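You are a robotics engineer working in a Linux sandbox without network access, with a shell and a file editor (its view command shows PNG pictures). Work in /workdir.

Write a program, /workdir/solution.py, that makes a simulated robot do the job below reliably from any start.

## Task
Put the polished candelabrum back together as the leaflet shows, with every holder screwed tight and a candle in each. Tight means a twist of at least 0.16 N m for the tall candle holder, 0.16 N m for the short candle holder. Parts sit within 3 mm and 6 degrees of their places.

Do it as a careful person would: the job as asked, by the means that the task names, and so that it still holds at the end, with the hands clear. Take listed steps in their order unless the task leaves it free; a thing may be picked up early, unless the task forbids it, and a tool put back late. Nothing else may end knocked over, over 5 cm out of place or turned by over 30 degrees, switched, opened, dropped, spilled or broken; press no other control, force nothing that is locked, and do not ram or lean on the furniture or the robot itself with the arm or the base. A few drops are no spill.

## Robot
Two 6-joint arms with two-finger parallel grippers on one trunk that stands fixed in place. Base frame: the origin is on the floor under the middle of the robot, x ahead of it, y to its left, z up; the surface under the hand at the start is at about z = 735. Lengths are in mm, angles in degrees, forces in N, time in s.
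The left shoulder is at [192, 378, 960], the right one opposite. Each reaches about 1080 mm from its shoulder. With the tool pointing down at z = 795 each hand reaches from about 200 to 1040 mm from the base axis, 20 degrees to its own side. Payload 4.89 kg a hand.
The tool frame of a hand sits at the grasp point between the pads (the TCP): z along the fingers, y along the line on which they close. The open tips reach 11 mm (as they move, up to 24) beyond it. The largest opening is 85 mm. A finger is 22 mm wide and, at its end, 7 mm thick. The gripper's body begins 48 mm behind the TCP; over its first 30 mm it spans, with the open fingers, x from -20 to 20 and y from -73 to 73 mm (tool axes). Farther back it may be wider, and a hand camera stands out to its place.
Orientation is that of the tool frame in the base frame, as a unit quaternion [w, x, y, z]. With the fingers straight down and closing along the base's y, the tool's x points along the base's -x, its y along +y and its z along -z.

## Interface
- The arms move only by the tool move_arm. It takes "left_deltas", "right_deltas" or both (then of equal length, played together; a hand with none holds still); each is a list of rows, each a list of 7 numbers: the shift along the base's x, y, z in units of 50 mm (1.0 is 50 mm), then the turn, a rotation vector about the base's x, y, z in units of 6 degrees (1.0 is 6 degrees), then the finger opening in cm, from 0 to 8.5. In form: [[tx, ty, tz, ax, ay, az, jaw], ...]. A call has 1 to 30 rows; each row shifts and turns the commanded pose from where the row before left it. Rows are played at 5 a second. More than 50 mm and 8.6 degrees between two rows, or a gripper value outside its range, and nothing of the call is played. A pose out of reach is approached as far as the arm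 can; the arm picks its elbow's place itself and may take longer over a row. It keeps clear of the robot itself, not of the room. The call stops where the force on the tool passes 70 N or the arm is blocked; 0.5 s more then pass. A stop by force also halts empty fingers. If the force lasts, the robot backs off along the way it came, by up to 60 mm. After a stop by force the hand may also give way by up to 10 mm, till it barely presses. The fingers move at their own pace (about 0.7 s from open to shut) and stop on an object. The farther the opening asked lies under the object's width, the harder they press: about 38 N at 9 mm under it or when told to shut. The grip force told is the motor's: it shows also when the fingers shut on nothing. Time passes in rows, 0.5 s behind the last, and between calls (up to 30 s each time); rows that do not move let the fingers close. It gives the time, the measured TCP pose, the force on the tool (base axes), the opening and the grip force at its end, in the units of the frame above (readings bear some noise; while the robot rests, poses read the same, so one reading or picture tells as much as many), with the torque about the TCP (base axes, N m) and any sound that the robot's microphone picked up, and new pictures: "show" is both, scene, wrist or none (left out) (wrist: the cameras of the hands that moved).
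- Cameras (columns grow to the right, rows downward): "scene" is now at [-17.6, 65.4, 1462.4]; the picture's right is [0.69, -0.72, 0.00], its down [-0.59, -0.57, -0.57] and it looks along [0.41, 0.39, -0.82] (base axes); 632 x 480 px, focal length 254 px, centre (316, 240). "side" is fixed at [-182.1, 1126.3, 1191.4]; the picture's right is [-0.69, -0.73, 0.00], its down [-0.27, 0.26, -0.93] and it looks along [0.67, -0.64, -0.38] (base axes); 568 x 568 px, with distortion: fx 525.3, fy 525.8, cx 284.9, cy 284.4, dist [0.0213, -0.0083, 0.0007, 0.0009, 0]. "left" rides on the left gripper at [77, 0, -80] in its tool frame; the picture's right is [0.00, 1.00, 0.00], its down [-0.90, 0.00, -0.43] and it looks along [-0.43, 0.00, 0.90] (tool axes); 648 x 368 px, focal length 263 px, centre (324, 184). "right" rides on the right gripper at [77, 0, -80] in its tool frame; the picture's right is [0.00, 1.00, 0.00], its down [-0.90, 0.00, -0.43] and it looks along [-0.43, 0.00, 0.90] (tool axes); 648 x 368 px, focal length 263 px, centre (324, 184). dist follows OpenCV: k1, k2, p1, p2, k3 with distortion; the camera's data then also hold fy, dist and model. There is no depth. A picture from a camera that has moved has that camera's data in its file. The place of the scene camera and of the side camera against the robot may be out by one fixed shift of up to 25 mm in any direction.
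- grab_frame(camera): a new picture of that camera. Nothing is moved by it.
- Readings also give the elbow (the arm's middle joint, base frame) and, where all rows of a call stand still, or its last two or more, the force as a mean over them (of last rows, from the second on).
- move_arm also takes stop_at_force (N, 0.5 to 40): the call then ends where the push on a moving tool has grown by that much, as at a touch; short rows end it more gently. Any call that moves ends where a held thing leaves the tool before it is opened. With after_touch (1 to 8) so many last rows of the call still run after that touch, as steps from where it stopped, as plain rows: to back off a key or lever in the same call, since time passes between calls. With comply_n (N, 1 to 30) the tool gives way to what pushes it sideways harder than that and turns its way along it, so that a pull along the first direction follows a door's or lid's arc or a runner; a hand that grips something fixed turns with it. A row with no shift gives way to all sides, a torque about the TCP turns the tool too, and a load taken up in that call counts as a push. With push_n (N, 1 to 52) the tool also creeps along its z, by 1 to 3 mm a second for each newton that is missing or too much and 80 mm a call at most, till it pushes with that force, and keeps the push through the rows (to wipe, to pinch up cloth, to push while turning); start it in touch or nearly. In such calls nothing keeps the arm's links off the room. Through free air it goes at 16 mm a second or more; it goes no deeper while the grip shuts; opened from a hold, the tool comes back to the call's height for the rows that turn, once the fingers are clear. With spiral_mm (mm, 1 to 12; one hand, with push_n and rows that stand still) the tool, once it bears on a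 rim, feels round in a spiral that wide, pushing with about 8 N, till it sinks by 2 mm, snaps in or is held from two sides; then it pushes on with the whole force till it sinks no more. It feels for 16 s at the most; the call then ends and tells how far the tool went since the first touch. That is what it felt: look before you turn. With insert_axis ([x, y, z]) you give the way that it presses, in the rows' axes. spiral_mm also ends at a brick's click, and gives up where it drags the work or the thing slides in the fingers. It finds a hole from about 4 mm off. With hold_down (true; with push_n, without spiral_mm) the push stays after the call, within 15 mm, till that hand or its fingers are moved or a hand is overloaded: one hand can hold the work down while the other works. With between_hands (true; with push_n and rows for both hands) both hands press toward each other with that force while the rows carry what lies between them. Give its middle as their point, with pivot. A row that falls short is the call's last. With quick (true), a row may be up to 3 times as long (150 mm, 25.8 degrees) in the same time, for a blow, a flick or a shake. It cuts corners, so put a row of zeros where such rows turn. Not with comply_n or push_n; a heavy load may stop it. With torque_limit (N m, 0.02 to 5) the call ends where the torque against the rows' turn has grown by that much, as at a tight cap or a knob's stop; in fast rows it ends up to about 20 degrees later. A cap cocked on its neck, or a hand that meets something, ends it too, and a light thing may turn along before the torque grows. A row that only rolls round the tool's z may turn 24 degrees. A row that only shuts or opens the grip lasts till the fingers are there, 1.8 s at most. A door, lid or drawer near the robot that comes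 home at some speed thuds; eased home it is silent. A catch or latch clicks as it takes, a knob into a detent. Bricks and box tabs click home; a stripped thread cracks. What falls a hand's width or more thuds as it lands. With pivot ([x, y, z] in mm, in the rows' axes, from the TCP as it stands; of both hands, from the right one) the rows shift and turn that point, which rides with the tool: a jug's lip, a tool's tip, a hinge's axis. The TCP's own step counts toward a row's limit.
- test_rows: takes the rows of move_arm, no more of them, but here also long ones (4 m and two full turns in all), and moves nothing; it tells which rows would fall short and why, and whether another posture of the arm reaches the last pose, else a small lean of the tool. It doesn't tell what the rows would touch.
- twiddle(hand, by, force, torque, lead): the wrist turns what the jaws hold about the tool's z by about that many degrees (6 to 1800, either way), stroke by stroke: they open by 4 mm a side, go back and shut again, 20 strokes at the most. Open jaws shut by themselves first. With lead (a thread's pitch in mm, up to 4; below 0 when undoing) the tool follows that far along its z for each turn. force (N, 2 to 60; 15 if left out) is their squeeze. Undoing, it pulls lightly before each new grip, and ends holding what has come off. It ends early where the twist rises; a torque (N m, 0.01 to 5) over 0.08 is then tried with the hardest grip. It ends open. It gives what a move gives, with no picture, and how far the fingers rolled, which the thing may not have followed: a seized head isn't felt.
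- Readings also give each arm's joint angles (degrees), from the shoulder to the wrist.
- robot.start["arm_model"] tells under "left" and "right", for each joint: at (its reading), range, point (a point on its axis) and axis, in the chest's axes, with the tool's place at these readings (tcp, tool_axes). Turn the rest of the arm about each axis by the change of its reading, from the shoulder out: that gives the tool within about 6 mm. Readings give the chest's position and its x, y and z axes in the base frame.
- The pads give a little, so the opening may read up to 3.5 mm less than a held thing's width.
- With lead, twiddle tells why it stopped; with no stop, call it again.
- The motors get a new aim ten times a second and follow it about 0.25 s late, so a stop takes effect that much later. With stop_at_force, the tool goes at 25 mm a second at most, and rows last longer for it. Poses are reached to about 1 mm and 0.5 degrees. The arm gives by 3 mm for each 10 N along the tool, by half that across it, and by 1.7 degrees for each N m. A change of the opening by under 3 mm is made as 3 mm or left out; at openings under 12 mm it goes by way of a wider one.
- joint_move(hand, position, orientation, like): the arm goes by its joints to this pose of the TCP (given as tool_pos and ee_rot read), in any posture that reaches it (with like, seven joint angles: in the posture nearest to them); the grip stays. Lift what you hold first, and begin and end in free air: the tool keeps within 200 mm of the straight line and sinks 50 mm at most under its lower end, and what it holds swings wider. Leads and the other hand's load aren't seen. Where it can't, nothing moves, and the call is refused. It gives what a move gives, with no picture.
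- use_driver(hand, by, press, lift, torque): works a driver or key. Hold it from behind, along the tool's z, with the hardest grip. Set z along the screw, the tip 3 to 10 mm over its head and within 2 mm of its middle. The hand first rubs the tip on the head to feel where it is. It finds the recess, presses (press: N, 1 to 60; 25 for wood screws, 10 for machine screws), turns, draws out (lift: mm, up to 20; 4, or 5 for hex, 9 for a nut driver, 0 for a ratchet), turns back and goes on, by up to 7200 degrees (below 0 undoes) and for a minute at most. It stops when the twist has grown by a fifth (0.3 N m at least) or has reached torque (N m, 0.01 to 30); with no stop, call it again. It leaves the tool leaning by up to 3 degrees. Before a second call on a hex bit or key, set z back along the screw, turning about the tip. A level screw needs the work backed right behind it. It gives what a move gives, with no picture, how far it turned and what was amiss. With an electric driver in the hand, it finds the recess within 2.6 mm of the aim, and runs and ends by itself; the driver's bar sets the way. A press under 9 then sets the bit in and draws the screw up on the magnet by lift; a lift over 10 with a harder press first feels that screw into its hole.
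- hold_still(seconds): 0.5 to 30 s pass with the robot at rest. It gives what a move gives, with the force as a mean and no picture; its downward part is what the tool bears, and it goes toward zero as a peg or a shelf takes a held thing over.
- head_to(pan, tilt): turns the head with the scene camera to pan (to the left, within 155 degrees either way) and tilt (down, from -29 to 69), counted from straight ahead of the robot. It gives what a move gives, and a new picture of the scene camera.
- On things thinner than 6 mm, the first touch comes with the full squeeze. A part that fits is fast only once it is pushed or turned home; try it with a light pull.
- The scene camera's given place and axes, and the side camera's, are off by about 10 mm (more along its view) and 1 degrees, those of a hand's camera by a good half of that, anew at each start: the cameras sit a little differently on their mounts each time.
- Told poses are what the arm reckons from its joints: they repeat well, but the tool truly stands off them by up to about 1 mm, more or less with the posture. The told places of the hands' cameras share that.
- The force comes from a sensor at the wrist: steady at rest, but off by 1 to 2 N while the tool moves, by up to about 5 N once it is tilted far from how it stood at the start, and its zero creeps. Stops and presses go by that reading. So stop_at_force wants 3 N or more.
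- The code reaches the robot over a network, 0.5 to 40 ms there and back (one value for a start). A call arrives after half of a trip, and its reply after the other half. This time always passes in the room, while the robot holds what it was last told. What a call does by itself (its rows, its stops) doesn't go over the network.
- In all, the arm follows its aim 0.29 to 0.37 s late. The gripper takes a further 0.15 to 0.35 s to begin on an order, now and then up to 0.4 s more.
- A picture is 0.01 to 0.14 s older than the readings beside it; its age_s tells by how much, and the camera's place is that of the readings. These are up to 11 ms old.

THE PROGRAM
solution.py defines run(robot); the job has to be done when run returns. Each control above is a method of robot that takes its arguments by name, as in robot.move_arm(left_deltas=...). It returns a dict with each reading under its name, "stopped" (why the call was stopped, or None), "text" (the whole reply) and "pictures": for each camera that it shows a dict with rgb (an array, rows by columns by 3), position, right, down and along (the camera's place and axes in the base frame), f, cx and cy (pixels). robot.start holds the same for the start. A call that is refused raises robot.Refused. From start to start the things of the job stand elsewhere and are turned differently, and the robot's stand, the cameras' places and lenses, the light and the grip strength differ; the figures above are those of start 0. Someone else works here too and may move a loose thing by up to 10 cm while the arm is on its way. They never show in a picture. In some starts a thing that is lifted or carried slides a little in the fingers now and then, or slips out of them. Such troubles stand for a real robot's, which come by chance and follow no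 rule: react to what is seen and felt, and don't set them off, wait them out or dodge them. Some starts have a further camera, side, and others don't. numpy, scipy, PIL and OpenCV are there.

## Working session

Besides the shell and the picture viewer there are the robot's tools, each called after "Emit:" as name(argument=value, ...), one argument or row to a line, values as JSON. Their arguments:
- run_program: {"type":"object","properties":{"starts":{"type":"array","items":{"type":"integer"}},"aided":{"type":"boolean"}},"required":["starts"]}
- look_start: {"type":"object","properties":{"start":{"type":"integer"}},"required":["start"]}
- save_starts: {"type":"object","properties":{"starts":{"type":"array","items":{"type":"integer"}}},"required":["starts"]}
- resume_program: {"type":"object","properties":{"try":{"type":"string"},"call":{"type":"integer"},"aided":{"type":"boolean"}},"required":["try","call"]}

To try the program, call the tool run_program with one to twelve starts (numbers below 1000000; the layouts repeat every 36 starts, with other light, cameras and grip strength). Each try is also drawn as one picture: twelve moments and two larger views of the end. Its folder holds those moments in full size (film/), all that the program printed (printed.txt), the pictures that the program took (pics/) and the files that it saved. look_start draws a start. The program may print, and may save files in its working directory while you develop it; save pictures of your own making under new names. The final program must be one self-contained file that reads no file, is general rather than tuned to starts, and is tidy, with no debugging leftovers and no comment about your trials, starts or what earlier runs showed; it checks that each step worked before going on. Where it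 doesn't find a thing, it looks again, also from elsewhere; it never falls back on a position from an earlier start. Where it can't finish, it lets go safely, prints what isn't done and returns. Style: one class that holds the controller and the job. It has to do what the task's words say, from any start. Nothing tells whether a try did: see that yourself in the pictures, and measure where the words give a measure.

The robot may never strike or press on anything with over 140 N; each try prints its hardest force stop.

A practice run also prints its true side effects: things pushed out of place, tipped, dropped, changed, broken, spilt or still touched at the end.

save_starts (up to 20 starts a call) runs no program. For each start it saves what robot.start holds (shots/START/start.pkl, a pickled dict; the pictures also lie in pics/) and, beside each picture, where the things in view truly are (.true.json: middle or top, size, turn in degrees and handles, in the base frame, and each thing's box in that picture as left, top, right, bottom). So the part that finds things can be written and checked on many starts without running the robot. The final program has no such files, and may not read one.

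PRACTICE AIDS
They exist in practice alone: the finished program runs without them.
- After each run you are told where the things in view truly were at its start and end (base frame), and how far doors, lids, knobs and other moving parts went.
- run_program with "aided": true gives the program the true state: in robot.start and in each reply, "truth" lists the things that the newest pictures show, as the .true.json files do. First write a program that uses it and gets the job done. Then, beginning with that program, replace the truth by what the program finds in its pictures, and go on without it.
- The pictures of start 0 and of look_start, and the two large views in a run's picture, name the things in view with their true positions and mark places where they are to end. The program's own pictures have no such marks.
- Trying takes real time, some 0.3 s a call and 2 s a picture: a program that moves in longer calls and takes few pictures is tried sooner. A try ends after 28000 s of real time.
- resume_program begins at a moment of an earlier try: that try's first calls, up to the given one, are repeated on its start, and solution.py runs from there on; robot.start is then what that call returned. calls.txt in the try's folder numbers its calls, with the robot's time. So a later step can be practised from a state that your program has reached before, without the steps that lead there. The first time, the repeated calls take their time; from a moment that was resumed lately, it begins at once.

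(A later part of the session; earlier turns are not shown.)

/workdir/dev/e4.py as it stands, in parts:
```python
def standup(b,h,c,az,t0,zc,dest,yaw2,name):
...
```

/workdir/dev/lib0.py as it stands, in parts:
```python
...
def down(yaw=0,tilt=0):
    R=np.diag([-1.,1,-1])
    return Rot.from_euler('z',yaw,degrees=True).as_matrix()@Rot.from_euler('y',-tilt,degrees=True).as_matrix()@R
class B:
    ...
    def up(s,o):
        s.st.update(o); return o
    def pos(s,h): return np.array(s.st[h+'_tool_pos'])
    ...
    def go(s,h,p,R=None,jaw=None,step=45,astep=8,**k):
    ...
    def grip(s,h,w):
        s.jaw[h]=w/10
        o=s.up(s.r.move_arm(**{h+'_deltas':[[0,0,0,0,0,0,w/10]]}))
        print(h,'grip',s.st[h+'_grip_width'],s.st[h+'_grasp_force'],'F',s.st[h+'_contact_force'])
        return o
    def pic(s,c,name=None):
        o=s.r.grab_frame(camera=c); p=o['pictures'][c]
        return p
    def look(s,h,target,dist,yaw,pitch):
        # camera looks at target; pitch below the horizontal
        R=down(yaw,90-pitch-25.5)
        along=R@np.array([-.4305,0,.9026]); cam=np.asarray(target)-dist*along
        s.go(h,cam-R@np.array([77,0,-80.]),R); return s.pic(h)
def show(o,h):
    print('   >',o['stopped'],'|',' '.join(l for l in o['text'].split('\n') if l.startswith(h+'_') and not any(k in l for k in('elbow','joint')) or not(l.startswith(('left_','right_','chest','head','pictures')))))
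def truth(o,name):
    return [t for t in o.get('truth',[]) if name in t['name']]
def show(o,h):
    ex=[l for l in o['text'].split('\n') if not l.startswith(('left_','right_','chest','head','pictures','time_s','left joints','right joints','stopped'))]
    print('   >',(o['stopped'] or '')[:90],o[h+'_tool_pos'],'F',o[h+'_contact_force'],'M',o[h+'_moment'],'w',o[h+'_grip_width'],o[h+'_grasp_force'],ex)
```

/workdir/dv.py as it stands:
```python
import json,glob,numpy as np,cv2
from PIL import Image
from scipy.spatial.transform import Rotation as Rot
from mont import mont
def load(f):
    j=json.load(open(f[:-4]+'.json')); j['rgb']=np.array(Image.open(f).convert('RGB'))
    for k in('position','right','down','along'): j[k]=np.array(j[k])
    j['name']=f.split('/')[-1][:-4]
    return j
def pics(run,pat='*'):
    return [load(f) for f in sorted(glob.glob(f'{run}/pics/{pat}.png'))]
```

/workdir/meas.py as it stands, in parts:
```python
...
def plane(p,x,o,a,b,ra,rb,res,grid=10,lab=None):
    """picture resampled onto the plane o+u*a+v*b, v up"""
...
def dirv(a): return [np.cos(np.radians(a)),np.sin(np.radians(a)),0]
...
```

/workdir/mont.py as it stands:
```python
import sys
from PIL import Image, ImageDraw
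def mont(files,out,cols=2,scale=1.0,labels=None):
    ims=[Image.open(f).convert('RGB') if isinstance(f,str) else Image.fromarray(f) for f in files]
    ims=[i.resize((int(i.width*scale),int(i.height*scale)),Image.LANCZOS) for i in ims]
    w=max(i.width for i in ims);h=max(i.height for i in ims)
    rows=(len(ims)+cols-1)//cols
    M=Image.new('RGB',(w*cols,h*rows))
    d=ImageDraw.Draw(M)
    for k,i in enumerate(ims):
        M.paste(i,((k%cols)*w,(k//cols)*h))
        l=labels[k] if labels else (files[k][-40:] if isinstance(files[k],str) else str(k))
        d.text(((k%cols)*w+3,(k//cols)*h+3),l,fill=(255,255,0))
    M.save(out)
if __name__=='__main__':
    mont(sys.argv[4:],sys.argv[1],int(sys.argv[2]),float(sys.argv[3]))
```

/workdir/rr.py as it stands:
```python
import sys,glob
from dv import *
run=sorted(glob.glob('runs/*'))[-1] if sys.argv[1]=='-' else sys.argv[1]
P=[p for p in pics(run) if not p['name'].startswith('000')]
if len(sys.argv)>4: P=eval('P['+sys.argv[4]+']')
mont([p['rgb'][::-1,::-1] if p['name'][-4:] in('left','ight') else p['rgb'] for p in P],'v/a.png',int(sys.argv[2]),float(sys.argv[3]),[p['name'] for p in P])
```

Emit:
resume_program(
  try="runs/007_start5",
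  call=48,
  aided=true,
)

```text
start 5: the program ran to its end; ended at 185 s after 38 calls; force stops 0; side effects: none; picture: runs/009_start5/film.png
truly, at the start (base frame, mm): fluted column middle [564.0, 11.0, 772.0], turned 80.0 degrees; round collar middle [920.0, -220.0, 745.0], turned 63.0 degrees; candelabrum branch middle [824.0, 207.0, 766.0], turned 104.0 degrees; drip pan middle [585.0, -238.0, 758.0], turned -90.0 degrees; drip pan middle [585.0, -323.0, 758.0], turned -90.0 degrees; drip pan middle [670.0, -238.0, 758.0], turned -90.0 degrees; drip pan middle [670.0, -323.0, 758.0], turned -90.0 degrees; ivory candle middle [800.0, -153.0, 793.0], turned -90.0 degrees; ivory candle middle [800.0, -213.0, 793.0], turned -90.0 degrees; ivory candle middle [800.0, -273.0, 793.0], turned -90.0 degrees; ivory candle middle [800.0, -333.0, 793.0], turned -90.0 degrees; ivory candle middle [800.0, -393.0, 793.0], turned -90.0 degrees; tall candle holder middle [586.0, -153.0, 757.0], turned -123.0 degrees; short candle holder middle [624.0, 99.0, 758.0], turned 81.0 degrees; short candle holder middle [637.0, 254.0, 758.0], turned 151.0 degrees; short candle holder middle [583.0, 332.0, 758.0], turned -121.0 degrees
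truly, at the end (base frame, mm): fluted column middle [675.0, -54.0, 802.0], turned 79.0 degrees; round collar middle [676.0, -53.0, 841.0], turned 64.0 degrees; candelabrum branch middle [675.0, -54.0, 858.0], turned 90.0 degrees; drip pan middle [585.0, -238.0, 758.0], turned -90.0 degrees; drip pan middle [585.0, -323.0, 758.0], turned -90.0 degrees; drip pan middle [670.0, -238.0, 758.0], turned -90.0 degrees; drip pan middle [670.0, -323.0, 758.0], turned -90.0 degrees; ivory candle middle [800.0, -153.0, 793.0], turned -90.0 degrees; ivory candle middle [800.0, -213.0, 793.0], turned -90.0 degrees; ivory candle middle [800.0, -273.0, 793.0], turned -90.0 degrees; ivory candle middle [800.0, -333.0, 793.0], turned -90.0 degrees; ivory candle middle [800.0, -393.0, 793.0], turned -90.0 degrees; tall candle holder middle [675.0, -53.0, 902.0], turned -120.0 degrees; short candle holder middle [624.0, 99.0, 758.0], turned 81.0 degrees; short candle holder middle [637.0, 253.0, 758.0], turned 151.0 degrees; short candle holder middle [583.0, 332.0, 758.0], turned -121.0 degrees
right grip 29.5 36.0 F [0.1, -0.2, 0.1]
   >  [599.7, -152.7, 769.3] F [0.1, -0.2, 0.1] M [0.08, 0.06, 0.0] w 29.5 36.0 []
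stopped stopped in row 1 (right hand): the force on the tool changed by as much as was asked; the commanded pose now lies on the row's line, as far along as the tool got
   > stopped in row 1 (right hand): the force on the tool changed by as much as was asked; the  [609.8, -394.9, 769.1] F [0.1, -0.4, 0.4] M [0.06, 0.01, 0.01] w 29.5 35.8 []
right grip 50.4 0.1 F [0.1, -0.4, 0.0]
   >  [601.7, -390.1, 769.5] F [-0.1, -0.6, 0.5] M [0.08, 0.05, 0.08] w 50.4 0.1 []
right grip 29.5 36.0 F [-0.3, -1.3, 0.6]
   >  [601.6, -390.2, 769.5] F [-0.3, -1.3, 0.6] M [0.11, 0.05, 0.1] w 29.5 36.0 []
stopped stopped in row 1 (right hand): the force on the tool changed by as much as was asked; the commanded pose now lies on the row's line, as far along as the tool got
   > stopped in row 1 (right hand): the force on the tool changed by as much as was asked; the  [591.9, -395.0, 794.0] F [-0.4, -0.4, 1.7] M [0.09, -0.02, 0.07] w 29.5 35.7 []
right grip 50.4 0.2 F [-0.6, -0.6, 0.4]
{'name': 'tall candle holder', 'centre': [602.0, -395.0, 769.0], 'size': [31.0, 31.0, 52.0], 'yaw': -165.0, 'tilt': 0, 'foot_top_z': [743.0, 795.0]}
right grip 29.3 35.2 F [-0.2, -0.6, 0.7]
   >  [601.9, -394.5, 794.4] F [-0.2, -0.6, 0.7] M [0.06, -0.01, 0.0] w 29.3 35.2 []
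stopped stopped in row 1 (right hand): the force on the tool changed by as much as was asked; the commanded pose now lies on the row's line, as far along as the tool got
   > stopped in row 1 (right hand): the force on the tool changed by as much as was asked; the  [675.0, -52.8, 929.9] F [-0.1, 2.6, 1.3] M [0.05, 0.01, 0.01] w 29.3 35.0 []
   >  [674.4, -53.1, 927.7] F [-0.1, -0.1, 0.9] M [0.01, 0.0, 0.0] w 44.4 0.1 ['fingers rolled: 1080.0', 'strokes: 7']
[{'name': 'tall candle holder', 'centre': [675.0, -53.0, 902.0], 'size': [31.0, 31.0, 52.0], 'yaw': -120.0, 'tilt': 0, 'foot_top_z': [876.0, 928.0]}]
```

```bash
cd /workdir; python3 rr.py - 3 0.75 1:
```

```text
(no output)
```

View /workdir/v/a.png

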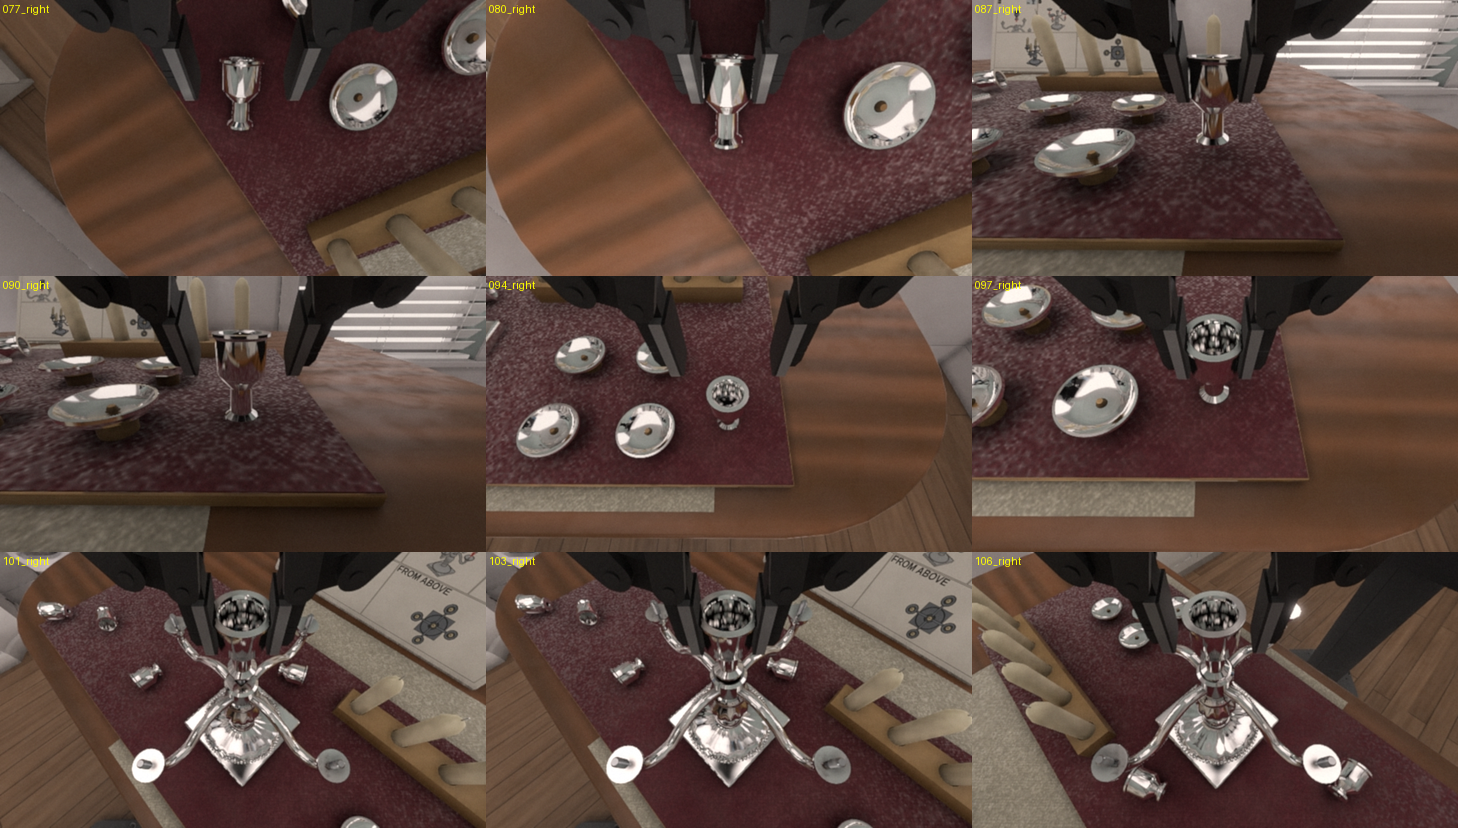

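```bash
cd /workdir; sed -i "s/,'right joints','stopped'))\]/,'right joints','stopped in'))]/" dev/lib0.py; cat > dev/e5.py <<'E'
def run(robot):
    b=B(robot); rod=np.array([675,-53,0.])
    h='right'
    print(robot.start['text'])
    show(b.grip(h,15),h)
    for i in range(3):
        o=b.up(robot.move_arm(right_deltas=[[0,0,0,0,0,-.25,1.5]]*10,torque_limit=0.12)); show(o,h); print(o['right_joint angles'][-1],truth(robot.grab_frame(camera=h),'tall'))
        if o['right_moment'][2]>.2: break
    b.grip(h,45); b.go(h,b.pos(h)+[0,0,60]); b.go(h,[585,-238,980],down(90));b.go(h,[585,-238,980],down(0),jaw=70)
    b.go(h,[585,-238,840]); b.pic(h); show(b.go(h,[585,-238,773],step=20),h); show(b.grip(h,44),h); b.pic(h)
    b.go(h,[585,-238,930]); b.go(h,[582,-53,930]); b.go(h,[582,-53,910]); b.pic(h)
    show(b.go(h,[582,-53,885],stop_at_force=3),h); b.pic(h); b.grip(h,62); b.go(h,[582,-53,980]); o=robot.grab_frame(camera=h); print(truth(o,'pan'))
    b.go(h,[560,-400,1000])
    h='left'
    b.go(h,[600,150,1000],down(100))
    t=standup(b,h,np.array([624-6,99,758.]),180,87,25,[700,200],150,'short')
    b.go(h,[t[0],t[1],783],step=20); show(b.grip(h,18),h); b.pic(h)
    b.go(h,[t[0],t[1],960]); b.go(h,[t[0],t[1],960],down(60));b.go(h,[582,-53,960],down(0)); b.go(h,[582,-53,930]); b.pic(h)
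    show(b.go(h,[582,-53,905],stop_at_force=4),h); b.pic(h)
    o=b.up(robot.twiddle(hand=h,by=1800,force=20,torque=0.2,lead=1.0)); show(o,h); o=robot.grab_frame(camera=h)
    print(truth(o,'short'),truth(o,'branch'))
    b.go(h,b.pos(h)+[0,0,80]); b.go(h,[600,300,1000])
    h='right'
    b.go(h,[800,-153,950],down(0),jaw=40); b.pic(h); b.go(h,[800,-153,825],step=20); show(b.grip(h,17),h); b.pic(h)
    show(b.go(h,[800,-153,870],step=10),h); b.go(h,[800,-153,1040]); b.go(h,[582,-53,1040]); b.go(h,[582,-53,1005]); b.pic(h)
    show(b.go(h,[582,-53,960],stop_at_force=4),h); o=robot.grab_frame(camera=h); print(truth(o,'candle'))
    show(b.go(h,[582,-53,960],stop_at_force=10),h); o=robot.grab_frame(camera=h); print(truth(o,'candle'))
    b.grip(h,40); b.go(h,b.pos(h)+[0,0,80]); b.pic(h)
E
(cat dev/lib0.py; sed '/^def run/,$d' dev/e4.py; cat dev/e5.py) > solution.py; tail -3 runs/009_start5/calls.txt
```

```text
84 118.7 s grab_frame
85 184.8 s twiddle
86 184.9 s grab_frame
```

Emit:
resume_program(
  try="runs/009_start5",
  call=85,
  aided=true,
)

```text
start 5: the program ran to its end; ended at 297 s after 75 calls; force stops 0; side effects: socket on the floor; picture: runs/010_start5/film.png
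truly, at the start (base frame, mm): fluted column middle [564.0, 11.0, 772.0], turned 80.0 degrees; round collar middle [920.0, -220.0, 745.0], turned 63.0 degrees; candelabrum branch middle [824.0, 207.0, 766.0], turned 104.0 degrees; drip pan middle [585.0, -238.0, 758.0], turned -90.0 degrees; drip pan middle [585.0, -323.0, 758.0], turned -90.0 degrees; drip pan middle [670.0, -238.0, 758.0], turned -90.0 degrees; drip pan middle [670.0, -323.0, 758.0], turned -90.0 degrees; ivory candle middle [800.0, -153.0, 793.0], turned -90.0 degrees; ivory candle middle [800.0, -213.0, 793.0], turned -90.0 degrees; ivory candle middle [800.0, -273.0, 793.0], turned -90.0 degrees; ivory candle middle [800.0, -333.0, 793.0], turned -90.0 degrees; ivory candle middle [800.0, -393.0, 793.0], turned -90.0 degrees; tall candle holder middle [586.0, -153.0, 757.0], turned -123.0 degrees; short candle holder middle [624.0, 99.0, 758.0], turned 81.0 degrees; short candle holder middle [637.0, 254.0, 758.0], turned 151.0 degrees; short candle holder middle [583.0, 332.0, 758.0], turned -121.0 degrees
truly, at the end (base frame, mm): fluted column middle [673.0, -57.0, 802.0], turned 82.0 degrees; round collar middle [674.0, -56.0, 841.0], turned 66.0 degrees; candelabrum branch middle [674.0, -56.0, 858.0], turned 93.0 degrees; drip pan middle [580.0, 4.0, 748.0], turned -95.0 degrees; drip pan middle [585.0, -323.0, 758.0], turned -90.0 degrees; drip pan middle [670.0, -238.0, 758.0], turned -90.0 degrees; drip pan middle [670.0, -323.0, 758.0], turned -90.0 degrees; ivory candle middle [587.0, 21.0, 763.0], turned 170.0 degrees; ivory candle middle [800.0, -213.0, 793.0], turned -90.0 degrees; ivory candle middle [800.0, -273.0, 793.0], turned -90.0 degrees; ivory candle middle [800.0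, -333.0, 793.0], turned -90.0 degrees; ivory candle middle [800.0, -393.0, 793.0], turned -90.0 degrees; tall candle holder middle [674.0, -56.0, 902.0], turned -143.0 degrees; short candle holder middle [624.0, 98.0, 758.0], turned 81.0 degrees; short candle holder middle [179.0, -204.0, 15.0], turned 93.0 degrees; short candle holder middle [583.0, 332.0, 758.0], turned -121.0 degrees
: 0, 'foot_top_z': [743.0, 843.0]}, {'name': 'ivory candle', 'centre': [800.0, -273.0, 793.0], 'size': [21.0, 21.0, 100.0], 'yaw': -90.0, 'tilt': 0, 'foot_top_z': [743.0, 843.0]}, {'name': 'ivory candle', 'centre': [800.0, -333.0, 793.0], 'size': [21.0, 21.0, 100.0], 'yaw': -90.0, 'tilt': 0, 'foot_top_z': [743.0, 843.0]}, {'name': 'ivory candle', 'centre': [800.0, -393.0, 793.0], 'size': [21.0, 21.0, 100.0], 'yaw': -90.0, 'tilt': 0, 'foot_top_z': [743.0, 843.0]}, {'name': 'tall candle holder', 'centre': [674.0, -56.0, 902.0], 'size': [31.0, 31.0, 52.0], 'yaw': -143.0, 'tilt': 0, 'foot_top_z': [876.0, 928.0]}, {'name': 'short candle holder', 'centre': [624.0, 98.0, 758.0], 'size': [31.0, 31.0, 38.0], 'yaw': 81.0, 'tilt': 87, 'foot_top_z': [737.0, 778.0]}, {'name': 'short candle holder', 'centre': [179.0, -204.0, 15.0], 'size': [31.0, 31.0, 38.0], 'yaw': 93.0, 'tilt': 87, 'foot_top_z': [-7.0, 36.0]}, {'name': 'short candle holder', 'centre': [583.0, 332.0, 758.0], 'size': [31.0, 31.0, 38.0], 'yaw': -121.0, 'tilt': 87, 'foot_top_z': [738.0, 777.0]}]
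   >  [582.0, -52.8, 960.8] F [0.2, 0.3, 1.8] M [-0.07, -0.14, 0.02] w 20.9 17.1 []
[{'name': 'ivory candle', 'centre': [582.0, -53.0, 929.0], 'size': [21.0, 21.0, 100.0], 'yaw': -90.0, 'tilt': 1, 'foot_top_z': [879.0, 979.0]}, {'name': 'ivory candle', 'centre': [800.0, -213.0, 793.0], 'size': [21.0, 21.0, 100.0], 'yaw': -90.0, 'tilt': 0, 'foot_top_z': [743.0, 843.0]}, {'name': 'ivory candle', 'centre': [800.0, -273.0, 793.0], 'size': [21.0, 21.0, 100.0], 'yaw': -90.0, 'tilt': 0, 'foot_top_z': [743.0, 843.0]}, {'name': 'ivory candle', 'centre': [800.0, -333.0, 793.0], 'size': [21.0, 21.0, 100.0], 'yaw': -90.0, 'tilt': 0, 'foot_top_z': [743.0, 843.0]}, {'name': 'ivory candle', 'centre': [800.0, -393.0, 793.0], 'size': [21.0, 21.0, 100.0], 'yaw': -90.0, 'tilt': 0, 'foot_top_z': [743.0, 843.0]}, {'name': 'tall candle holder', 'centre': [674.0, -56.0, 902.0], 'size': [31.0, 31.0, 52.0], 'yaw': -143.0, 'tilt': 0, 'foot_top_z': [876.0, 928.0]}, {'name': 'short candle holder', 'centre': [624.0, 98.0, 758.0], 'size': [31.0, 31.0, 38.0], 'yaw': 81.0, 'tilt': 87, 'foot_top_z': [737.0, 778.0]}, {'name': 'short candle holder', 'centre': [179.0, -204.0, 15.0], 'size': [31.0, 31.0, 38.0], 'yaw': 93.0, 'tilt': 87, 'foot_top_z': [-7.0, 36.0]}, {'name': 'short candle holder', 'centre': [583.0, 332.0, 758.0], 'size': [31.0, 31.0, 38.0], 'yaw': -121.0, 'tilt': 87, 'foot_top_z': [738.0, 777.0]}]
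right grip 40.8 0.1 F [0.0, 0.4, 0.2]
```

```bash
cd /workdir; python3 rr.py - 4 0.65 3:; cut -c1-330 $(ls -d runs/*|tail -1)/printed.txt | sed -n '19,45p'
```

```text
right_elbow: [282.1, -330.0, 1311.1]
chest position: [-0.1, -0.1, 959.9]
chest axes: [[1.0, 0.0, 0.0], [0.0, 1.0, 0.0], [0.0, 0.0, 1.0]]
head pan, tilt: [3.3, 48.7]
fingers rolled: 1080.0
strokes: 7
right grip 29.3 36.1 F [-0.1, -0.1, 0.6]
   >  [674.8, -53.2, 927.4] F [-0.1, -0.1, 0.6] M [0.01, 0.0, -0.01] w 29.3 36.1 []
   >  [674.8, -53.2, 927.4] F [0.2, 0.1, 0.3] M [-0.01, 0.04, 0.02] w 29.3 36.1 []
169.7 [{'name': 'tall candle holder', 'centre': [675.0, -53.0, 902.0], 'size': [31.0, 31.0, 52.0], 'yaw': -135.0, 'tilt': 0, 'foot_top_z': [876.0, 928.0]}]
   >  [675.0, -57.4, 928.6] F [-6.7, 6.6, 3.4] M [-0.01, 0.0, 0.02] w 29.3 35.1 []
175.5 [{'name': 'tall candle holder', 'centre': [675.0, -57.0, 903.0], 'size': [31.0, 31.0, 52.0], 'yaw': -141.0, 'tilt': 1, 'foot_top_z': [877.0, 929.0]}]
   >  [677.7, -68.2, 932.0] F [-10.3, 8.6, 9.1] M [0.24, 0.22, 0.04] w 29.3 36.2 []
175.2 [{'name': 'tall candle holder', 'centre': [678.0, -66.0, 906.0], 'size': [31.0, 31.0, 52.0], 'yaw': -143.0, 'tilt': 4, 'foot_top_z': [879.0, 934.0]}]
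right grip 46.1 1.9 F [-2.3, 4.6, -2.9]
   >  [584.8, -238.9, 773.2] F [0.3, 0.1, 0.7] M [0.0, 0.06, 0.0] w 70.3 0.0 []
right grip 49.7 20.6 F [0.7, -0.1, 0.9]
   >  [584.8, -238.8, 773.2] F [0.7, -0.1, 0.9] M [0.03, 0.08, 0.01] w 49.7 20.6 []
stopped stopped in row 1 (right hand): the force on the tool changed by as much as was asked; the commanded pose now lies on the row's line, as far along as the tool got
   > stopped in row 1 (right hand): the force on the tool changed by as much as was asked; the  [581.6, -53.5, 899.2] F [-0.6, 0.2, 1.1] M [-0.03, -0.07, 0.02] w 49.7 20.5 []
right grip 61.7 0.1 F [-0.8, 0.2, -0.2]
[{'name': 'drip pan', 'centre': [598.0, 11.0, 754.0], 'size': [50.0, 50.0, 10.0], 'yaw': 42.0, 'tilt': 166, 'foot_top_z': [741.0, 766.0]}, {'name': 'drip pan', 'centre': [585.0, -323.0, 758.0], 'size': [50.0, 50.0, 10.0], 'yaw': -90.0, 'tilt': 0, 'foot_top_z': [753.0, 763.0]}, {'name': 'drip pan', 'centre': [670.0, -238.0, 758.0
   >  [607.9, 114.0, 908.2] F [2.4, 0.6, 0.6] M [-0.04, 0.28, -0.05] w 50.4 0.1 ['left hand out of reach, approached as far as the arm can: row 1 (row 1: joint 6 at its end (1 is at the shoulder); short by 32.0 mm and 5.0 degrees)']
left grip 18.0 0.1 F [1.8, 0.6, 0.2]
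   >  [607.8, 113.9, 908.3] F [1.8, 0.6, 0.2] M [-0.05, 0.19, -0.04] w 18.0 0.1 []
   >  [708.9, 195.0, 770.6] F [-0.9, 0.6, -2.1] M [0.0, 0.13, 0.04] w 18.0 0.1 []
left grip 49.9 0.0 F [-1.1, 0.7, -1.7]
```

View /workdir/v/a.png

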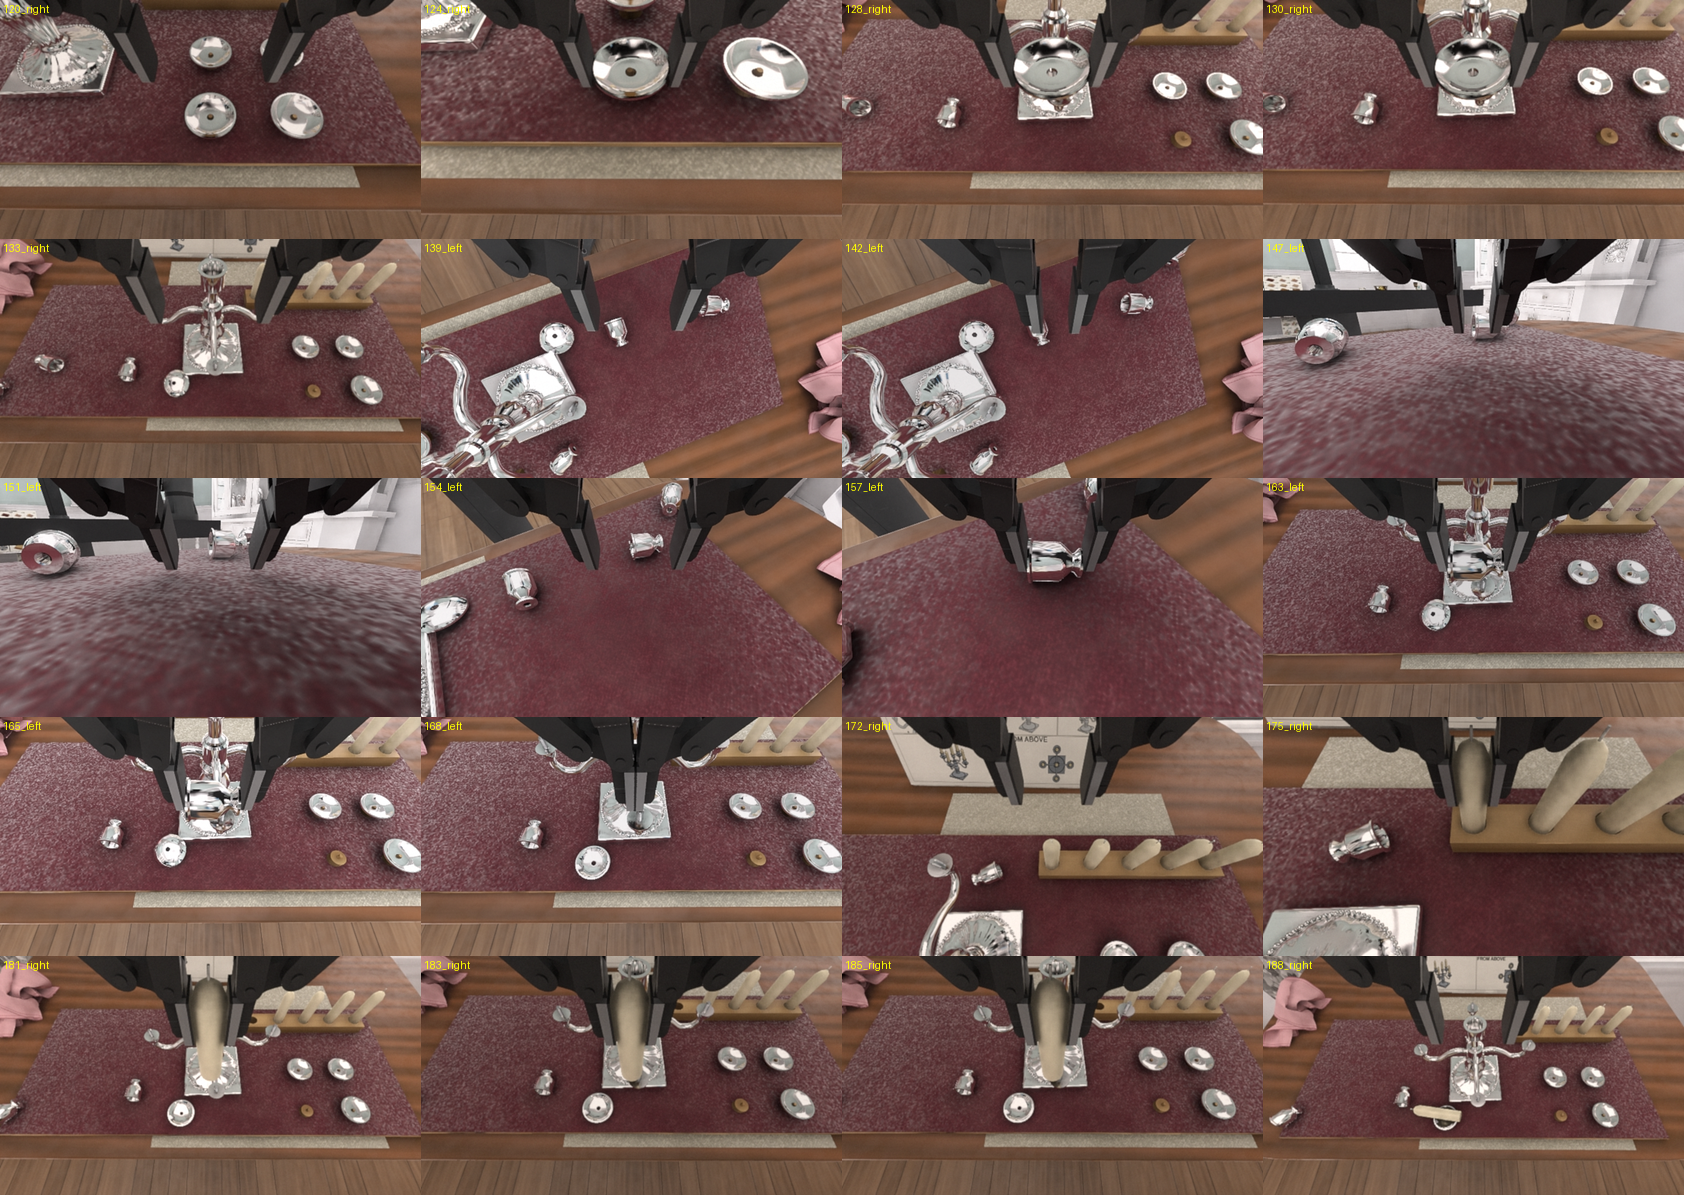

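```bash
cd /workdir; cat > dev/e6.py <<'E'
def run(robot):
    b=B(robot)
    b.go('left',[650,50,1100],down(0)); 
    b.go('right',[600,-330,1150],down(60))
    b.look('right',[650,50,1160],380,90,0)
    b.go('left',[650,50,1100],down(-90)); b.pic('right'); b.pic('left')
    b.grip('left',50); b.pic('right'); b.pic('left')
    b.grip('left',30); b.pic('right'); b.pic('left')
    b.grip('left',0); b.pic('right'); b.pic('left')
    robot.head_to(pan=0,tilt=69)
E
cat dev/lib0.py dev/e6.py > solution.py
```

```text
(no output)
```

Emit:
run_program(
  starts=[5],
  aided=true,
)

```text
start 5: the program ran to its end; ended at 15 s after 17 calls; force stops 0; side effects: none; picture: runs/011_start5/film.png
truly, at the start (base frame, mm): fluted column middle [564.0, 11.0, 772.0], turned 80.0 degrees; round collar middle [920.0, -220.0, 745.0], turned 63.0 degrees; candelabrum branch middle [824.0, 207.0, 766.0], turned 104.0 degrees; drip pan middle [585.0, -238.0, 758.0], turned -90.0 degrees; drip pan middle [585.0, -323.0, 758.0], turned -90.0 degrees; drip pan middle [670.0, -238.0, 758.0], turned -90.0 degrees; drip pan middle [670.0, -323.0, 758.0], turned -90.0 degrees; ivory candle middle [800.0, -153.0, 793.0], turned -90.0 degrees; ivory candle middle [800.0, -213.0, 793.0], turned -90.0 degrees; ivory candle middle [800.0, -273.0, 793.0], turned -90.0 degrees; ivory candle middle [800.0, -333.0, 793.0], turned -90.0 degrees; ivory candle middle [800.0, -393.0, 793.0], turned -90.0 degrees; tall candle holder middle [586.0, -153.0, 757.0], turned -123.0 degrees; short candle holder middle [624.0, 99.0, 758.0], turned 81.0 degrees; short candle holder middle [637.0, 254.0, 758.0], turned 151.0 degrees; short candle holder middle [583.0, 332.0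, 758.0], turned -121.0 degrees
truly, at the end (base frame, mm): fluted column middle [564.0, 11.0, 772.0], turned 80.0 degrees; round collar middle [920.0, -220.0, 745.0], turned 63.0 degrees; candelabrum branch middle [824.0, 207.0, 766.0], turned 104.0 degrees; drip pan middle [585.0, -238.0, 758.0], turned -90.0 degrees; drip pan middle [585.0, -323.0, 758.0], turned -90.0 degrees; drip pan middle [670.0, -238.0, 758.0], turned -90.0 degrees; drip pan middle [670.0, -323.0, 758.0], turned -90.0 degrees; ivory candle middle [800.0, -153.0, 793.0], turned -90.0 degrees; ivory candle middle [800.0, -213.0, 793.0], turned -90.0 degrees; ivory candle middle [800.0, -273.0, 793.0], turned -90.0 degrees; ivory candle middle [800.0, -333.0, 793.0], turned -90.0 degrees; ivory candle middle [800.0, -393.0, 793.0], turned -90.0 degrees; tall candle holder middle [586.0, -153.0, 757.0], turned -123.0 degrees; short candle holder middle [624.0, 99.0, 758.0], turned 81.0 degrees; short candle holder middle [637.0, 254.0, 758.0], turned 151.0 degrees; short candle holder middle [583.0, 332.0, 758.0], turned -121.0 degrees
left grip 50.4 0.1 F [0.1, -0.5, -0.5]
left grip 30.5 0.2 F [0.9, -0.1, -0.4]
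left grip 0.0 26.3 F [0.4, -0.2, -0.6]
```

```bash
cd /workdir; cat > m3.py <<'E'
from meas import *
run=sorted(glob.glob('runs/*'))[-1]
P=[p for p in pics(run,'*right') if not p['name'].startswith('000')]
xr=np.array([-0.84,-3.82,6.8,-0.07,0.21,-0.3])
I=[plane(p,xr,[650,50,1100],dirv(0),Z,(-120,120),(-40,200),.4,20) for p in P[:4]]
s=pics(run,'*scene')[-1]
I.append(plane(s,np.zeros(6),[0,0,798],dirv(-90),dirv(0),(-600,600),(-400,800),2,100))
I.append(plane(P[0],xr,[650,50,1100],dirv(0),Z,(-240,240),(-80,400),.8,40))
mont(I,'v/a.png',3)
E
python3 m3.py
```

```text
(no output)
```

View /workdir/v/a.png

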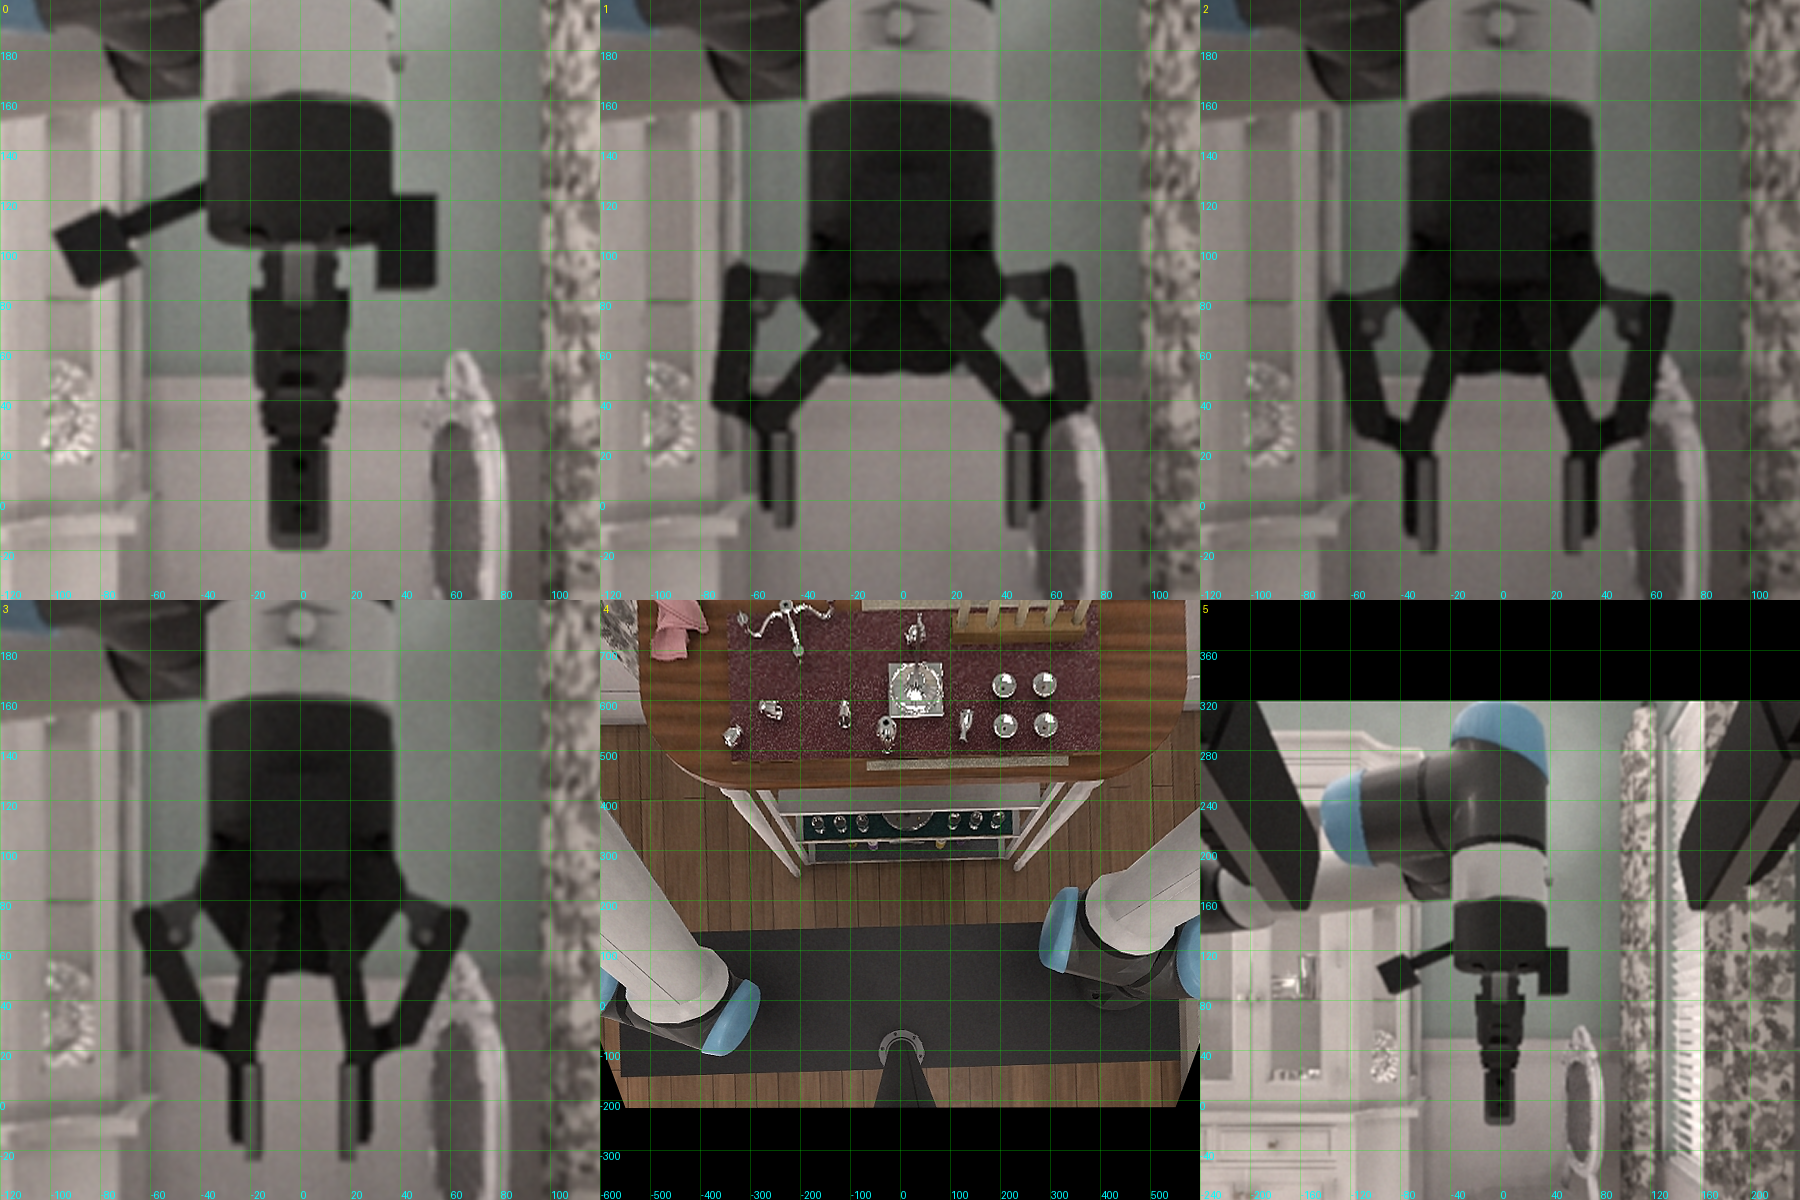

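```bash
cd /workdir; cat >> dv.py <<'E'
def things(s):
    th={}
    for f in glob.glob(f'shots/{s}/pics/*.true.json'):
        for t in json.load(open(f))['things']:
            th[(t['name'],tuple(t['centre']))]=t
    return list(th.values())
def tframe(s):
    th=things(s%36)
    pans=np.array([t['centre'] for t in th if t['name']=='drip pan'])
    return pans.mean(0)[:2],[t['yaw'] for t in th if t['name']=='drip pan'][0]+90
E
cat > m4.py <<'E'
from meas import *
I=[];L=[]
for s in [1,2,3,4,5,6,9,10,11,12,13,15,16,19,20,21,23,24,25,28,29,30,33,35]:
    p=load(f'shots/{s}/pics/000_scene.png'); c,a=tframe(s)
    I.append(plane(p,np.zeros(6),[*c,737],dirv(a-90),dirv(a),(-850,350),(-200,650),2.6,100));L.append(str(s))
mont(I,'v/a.png',4,1,L)
E
python3 m4.py
```

```text
(no output)
```

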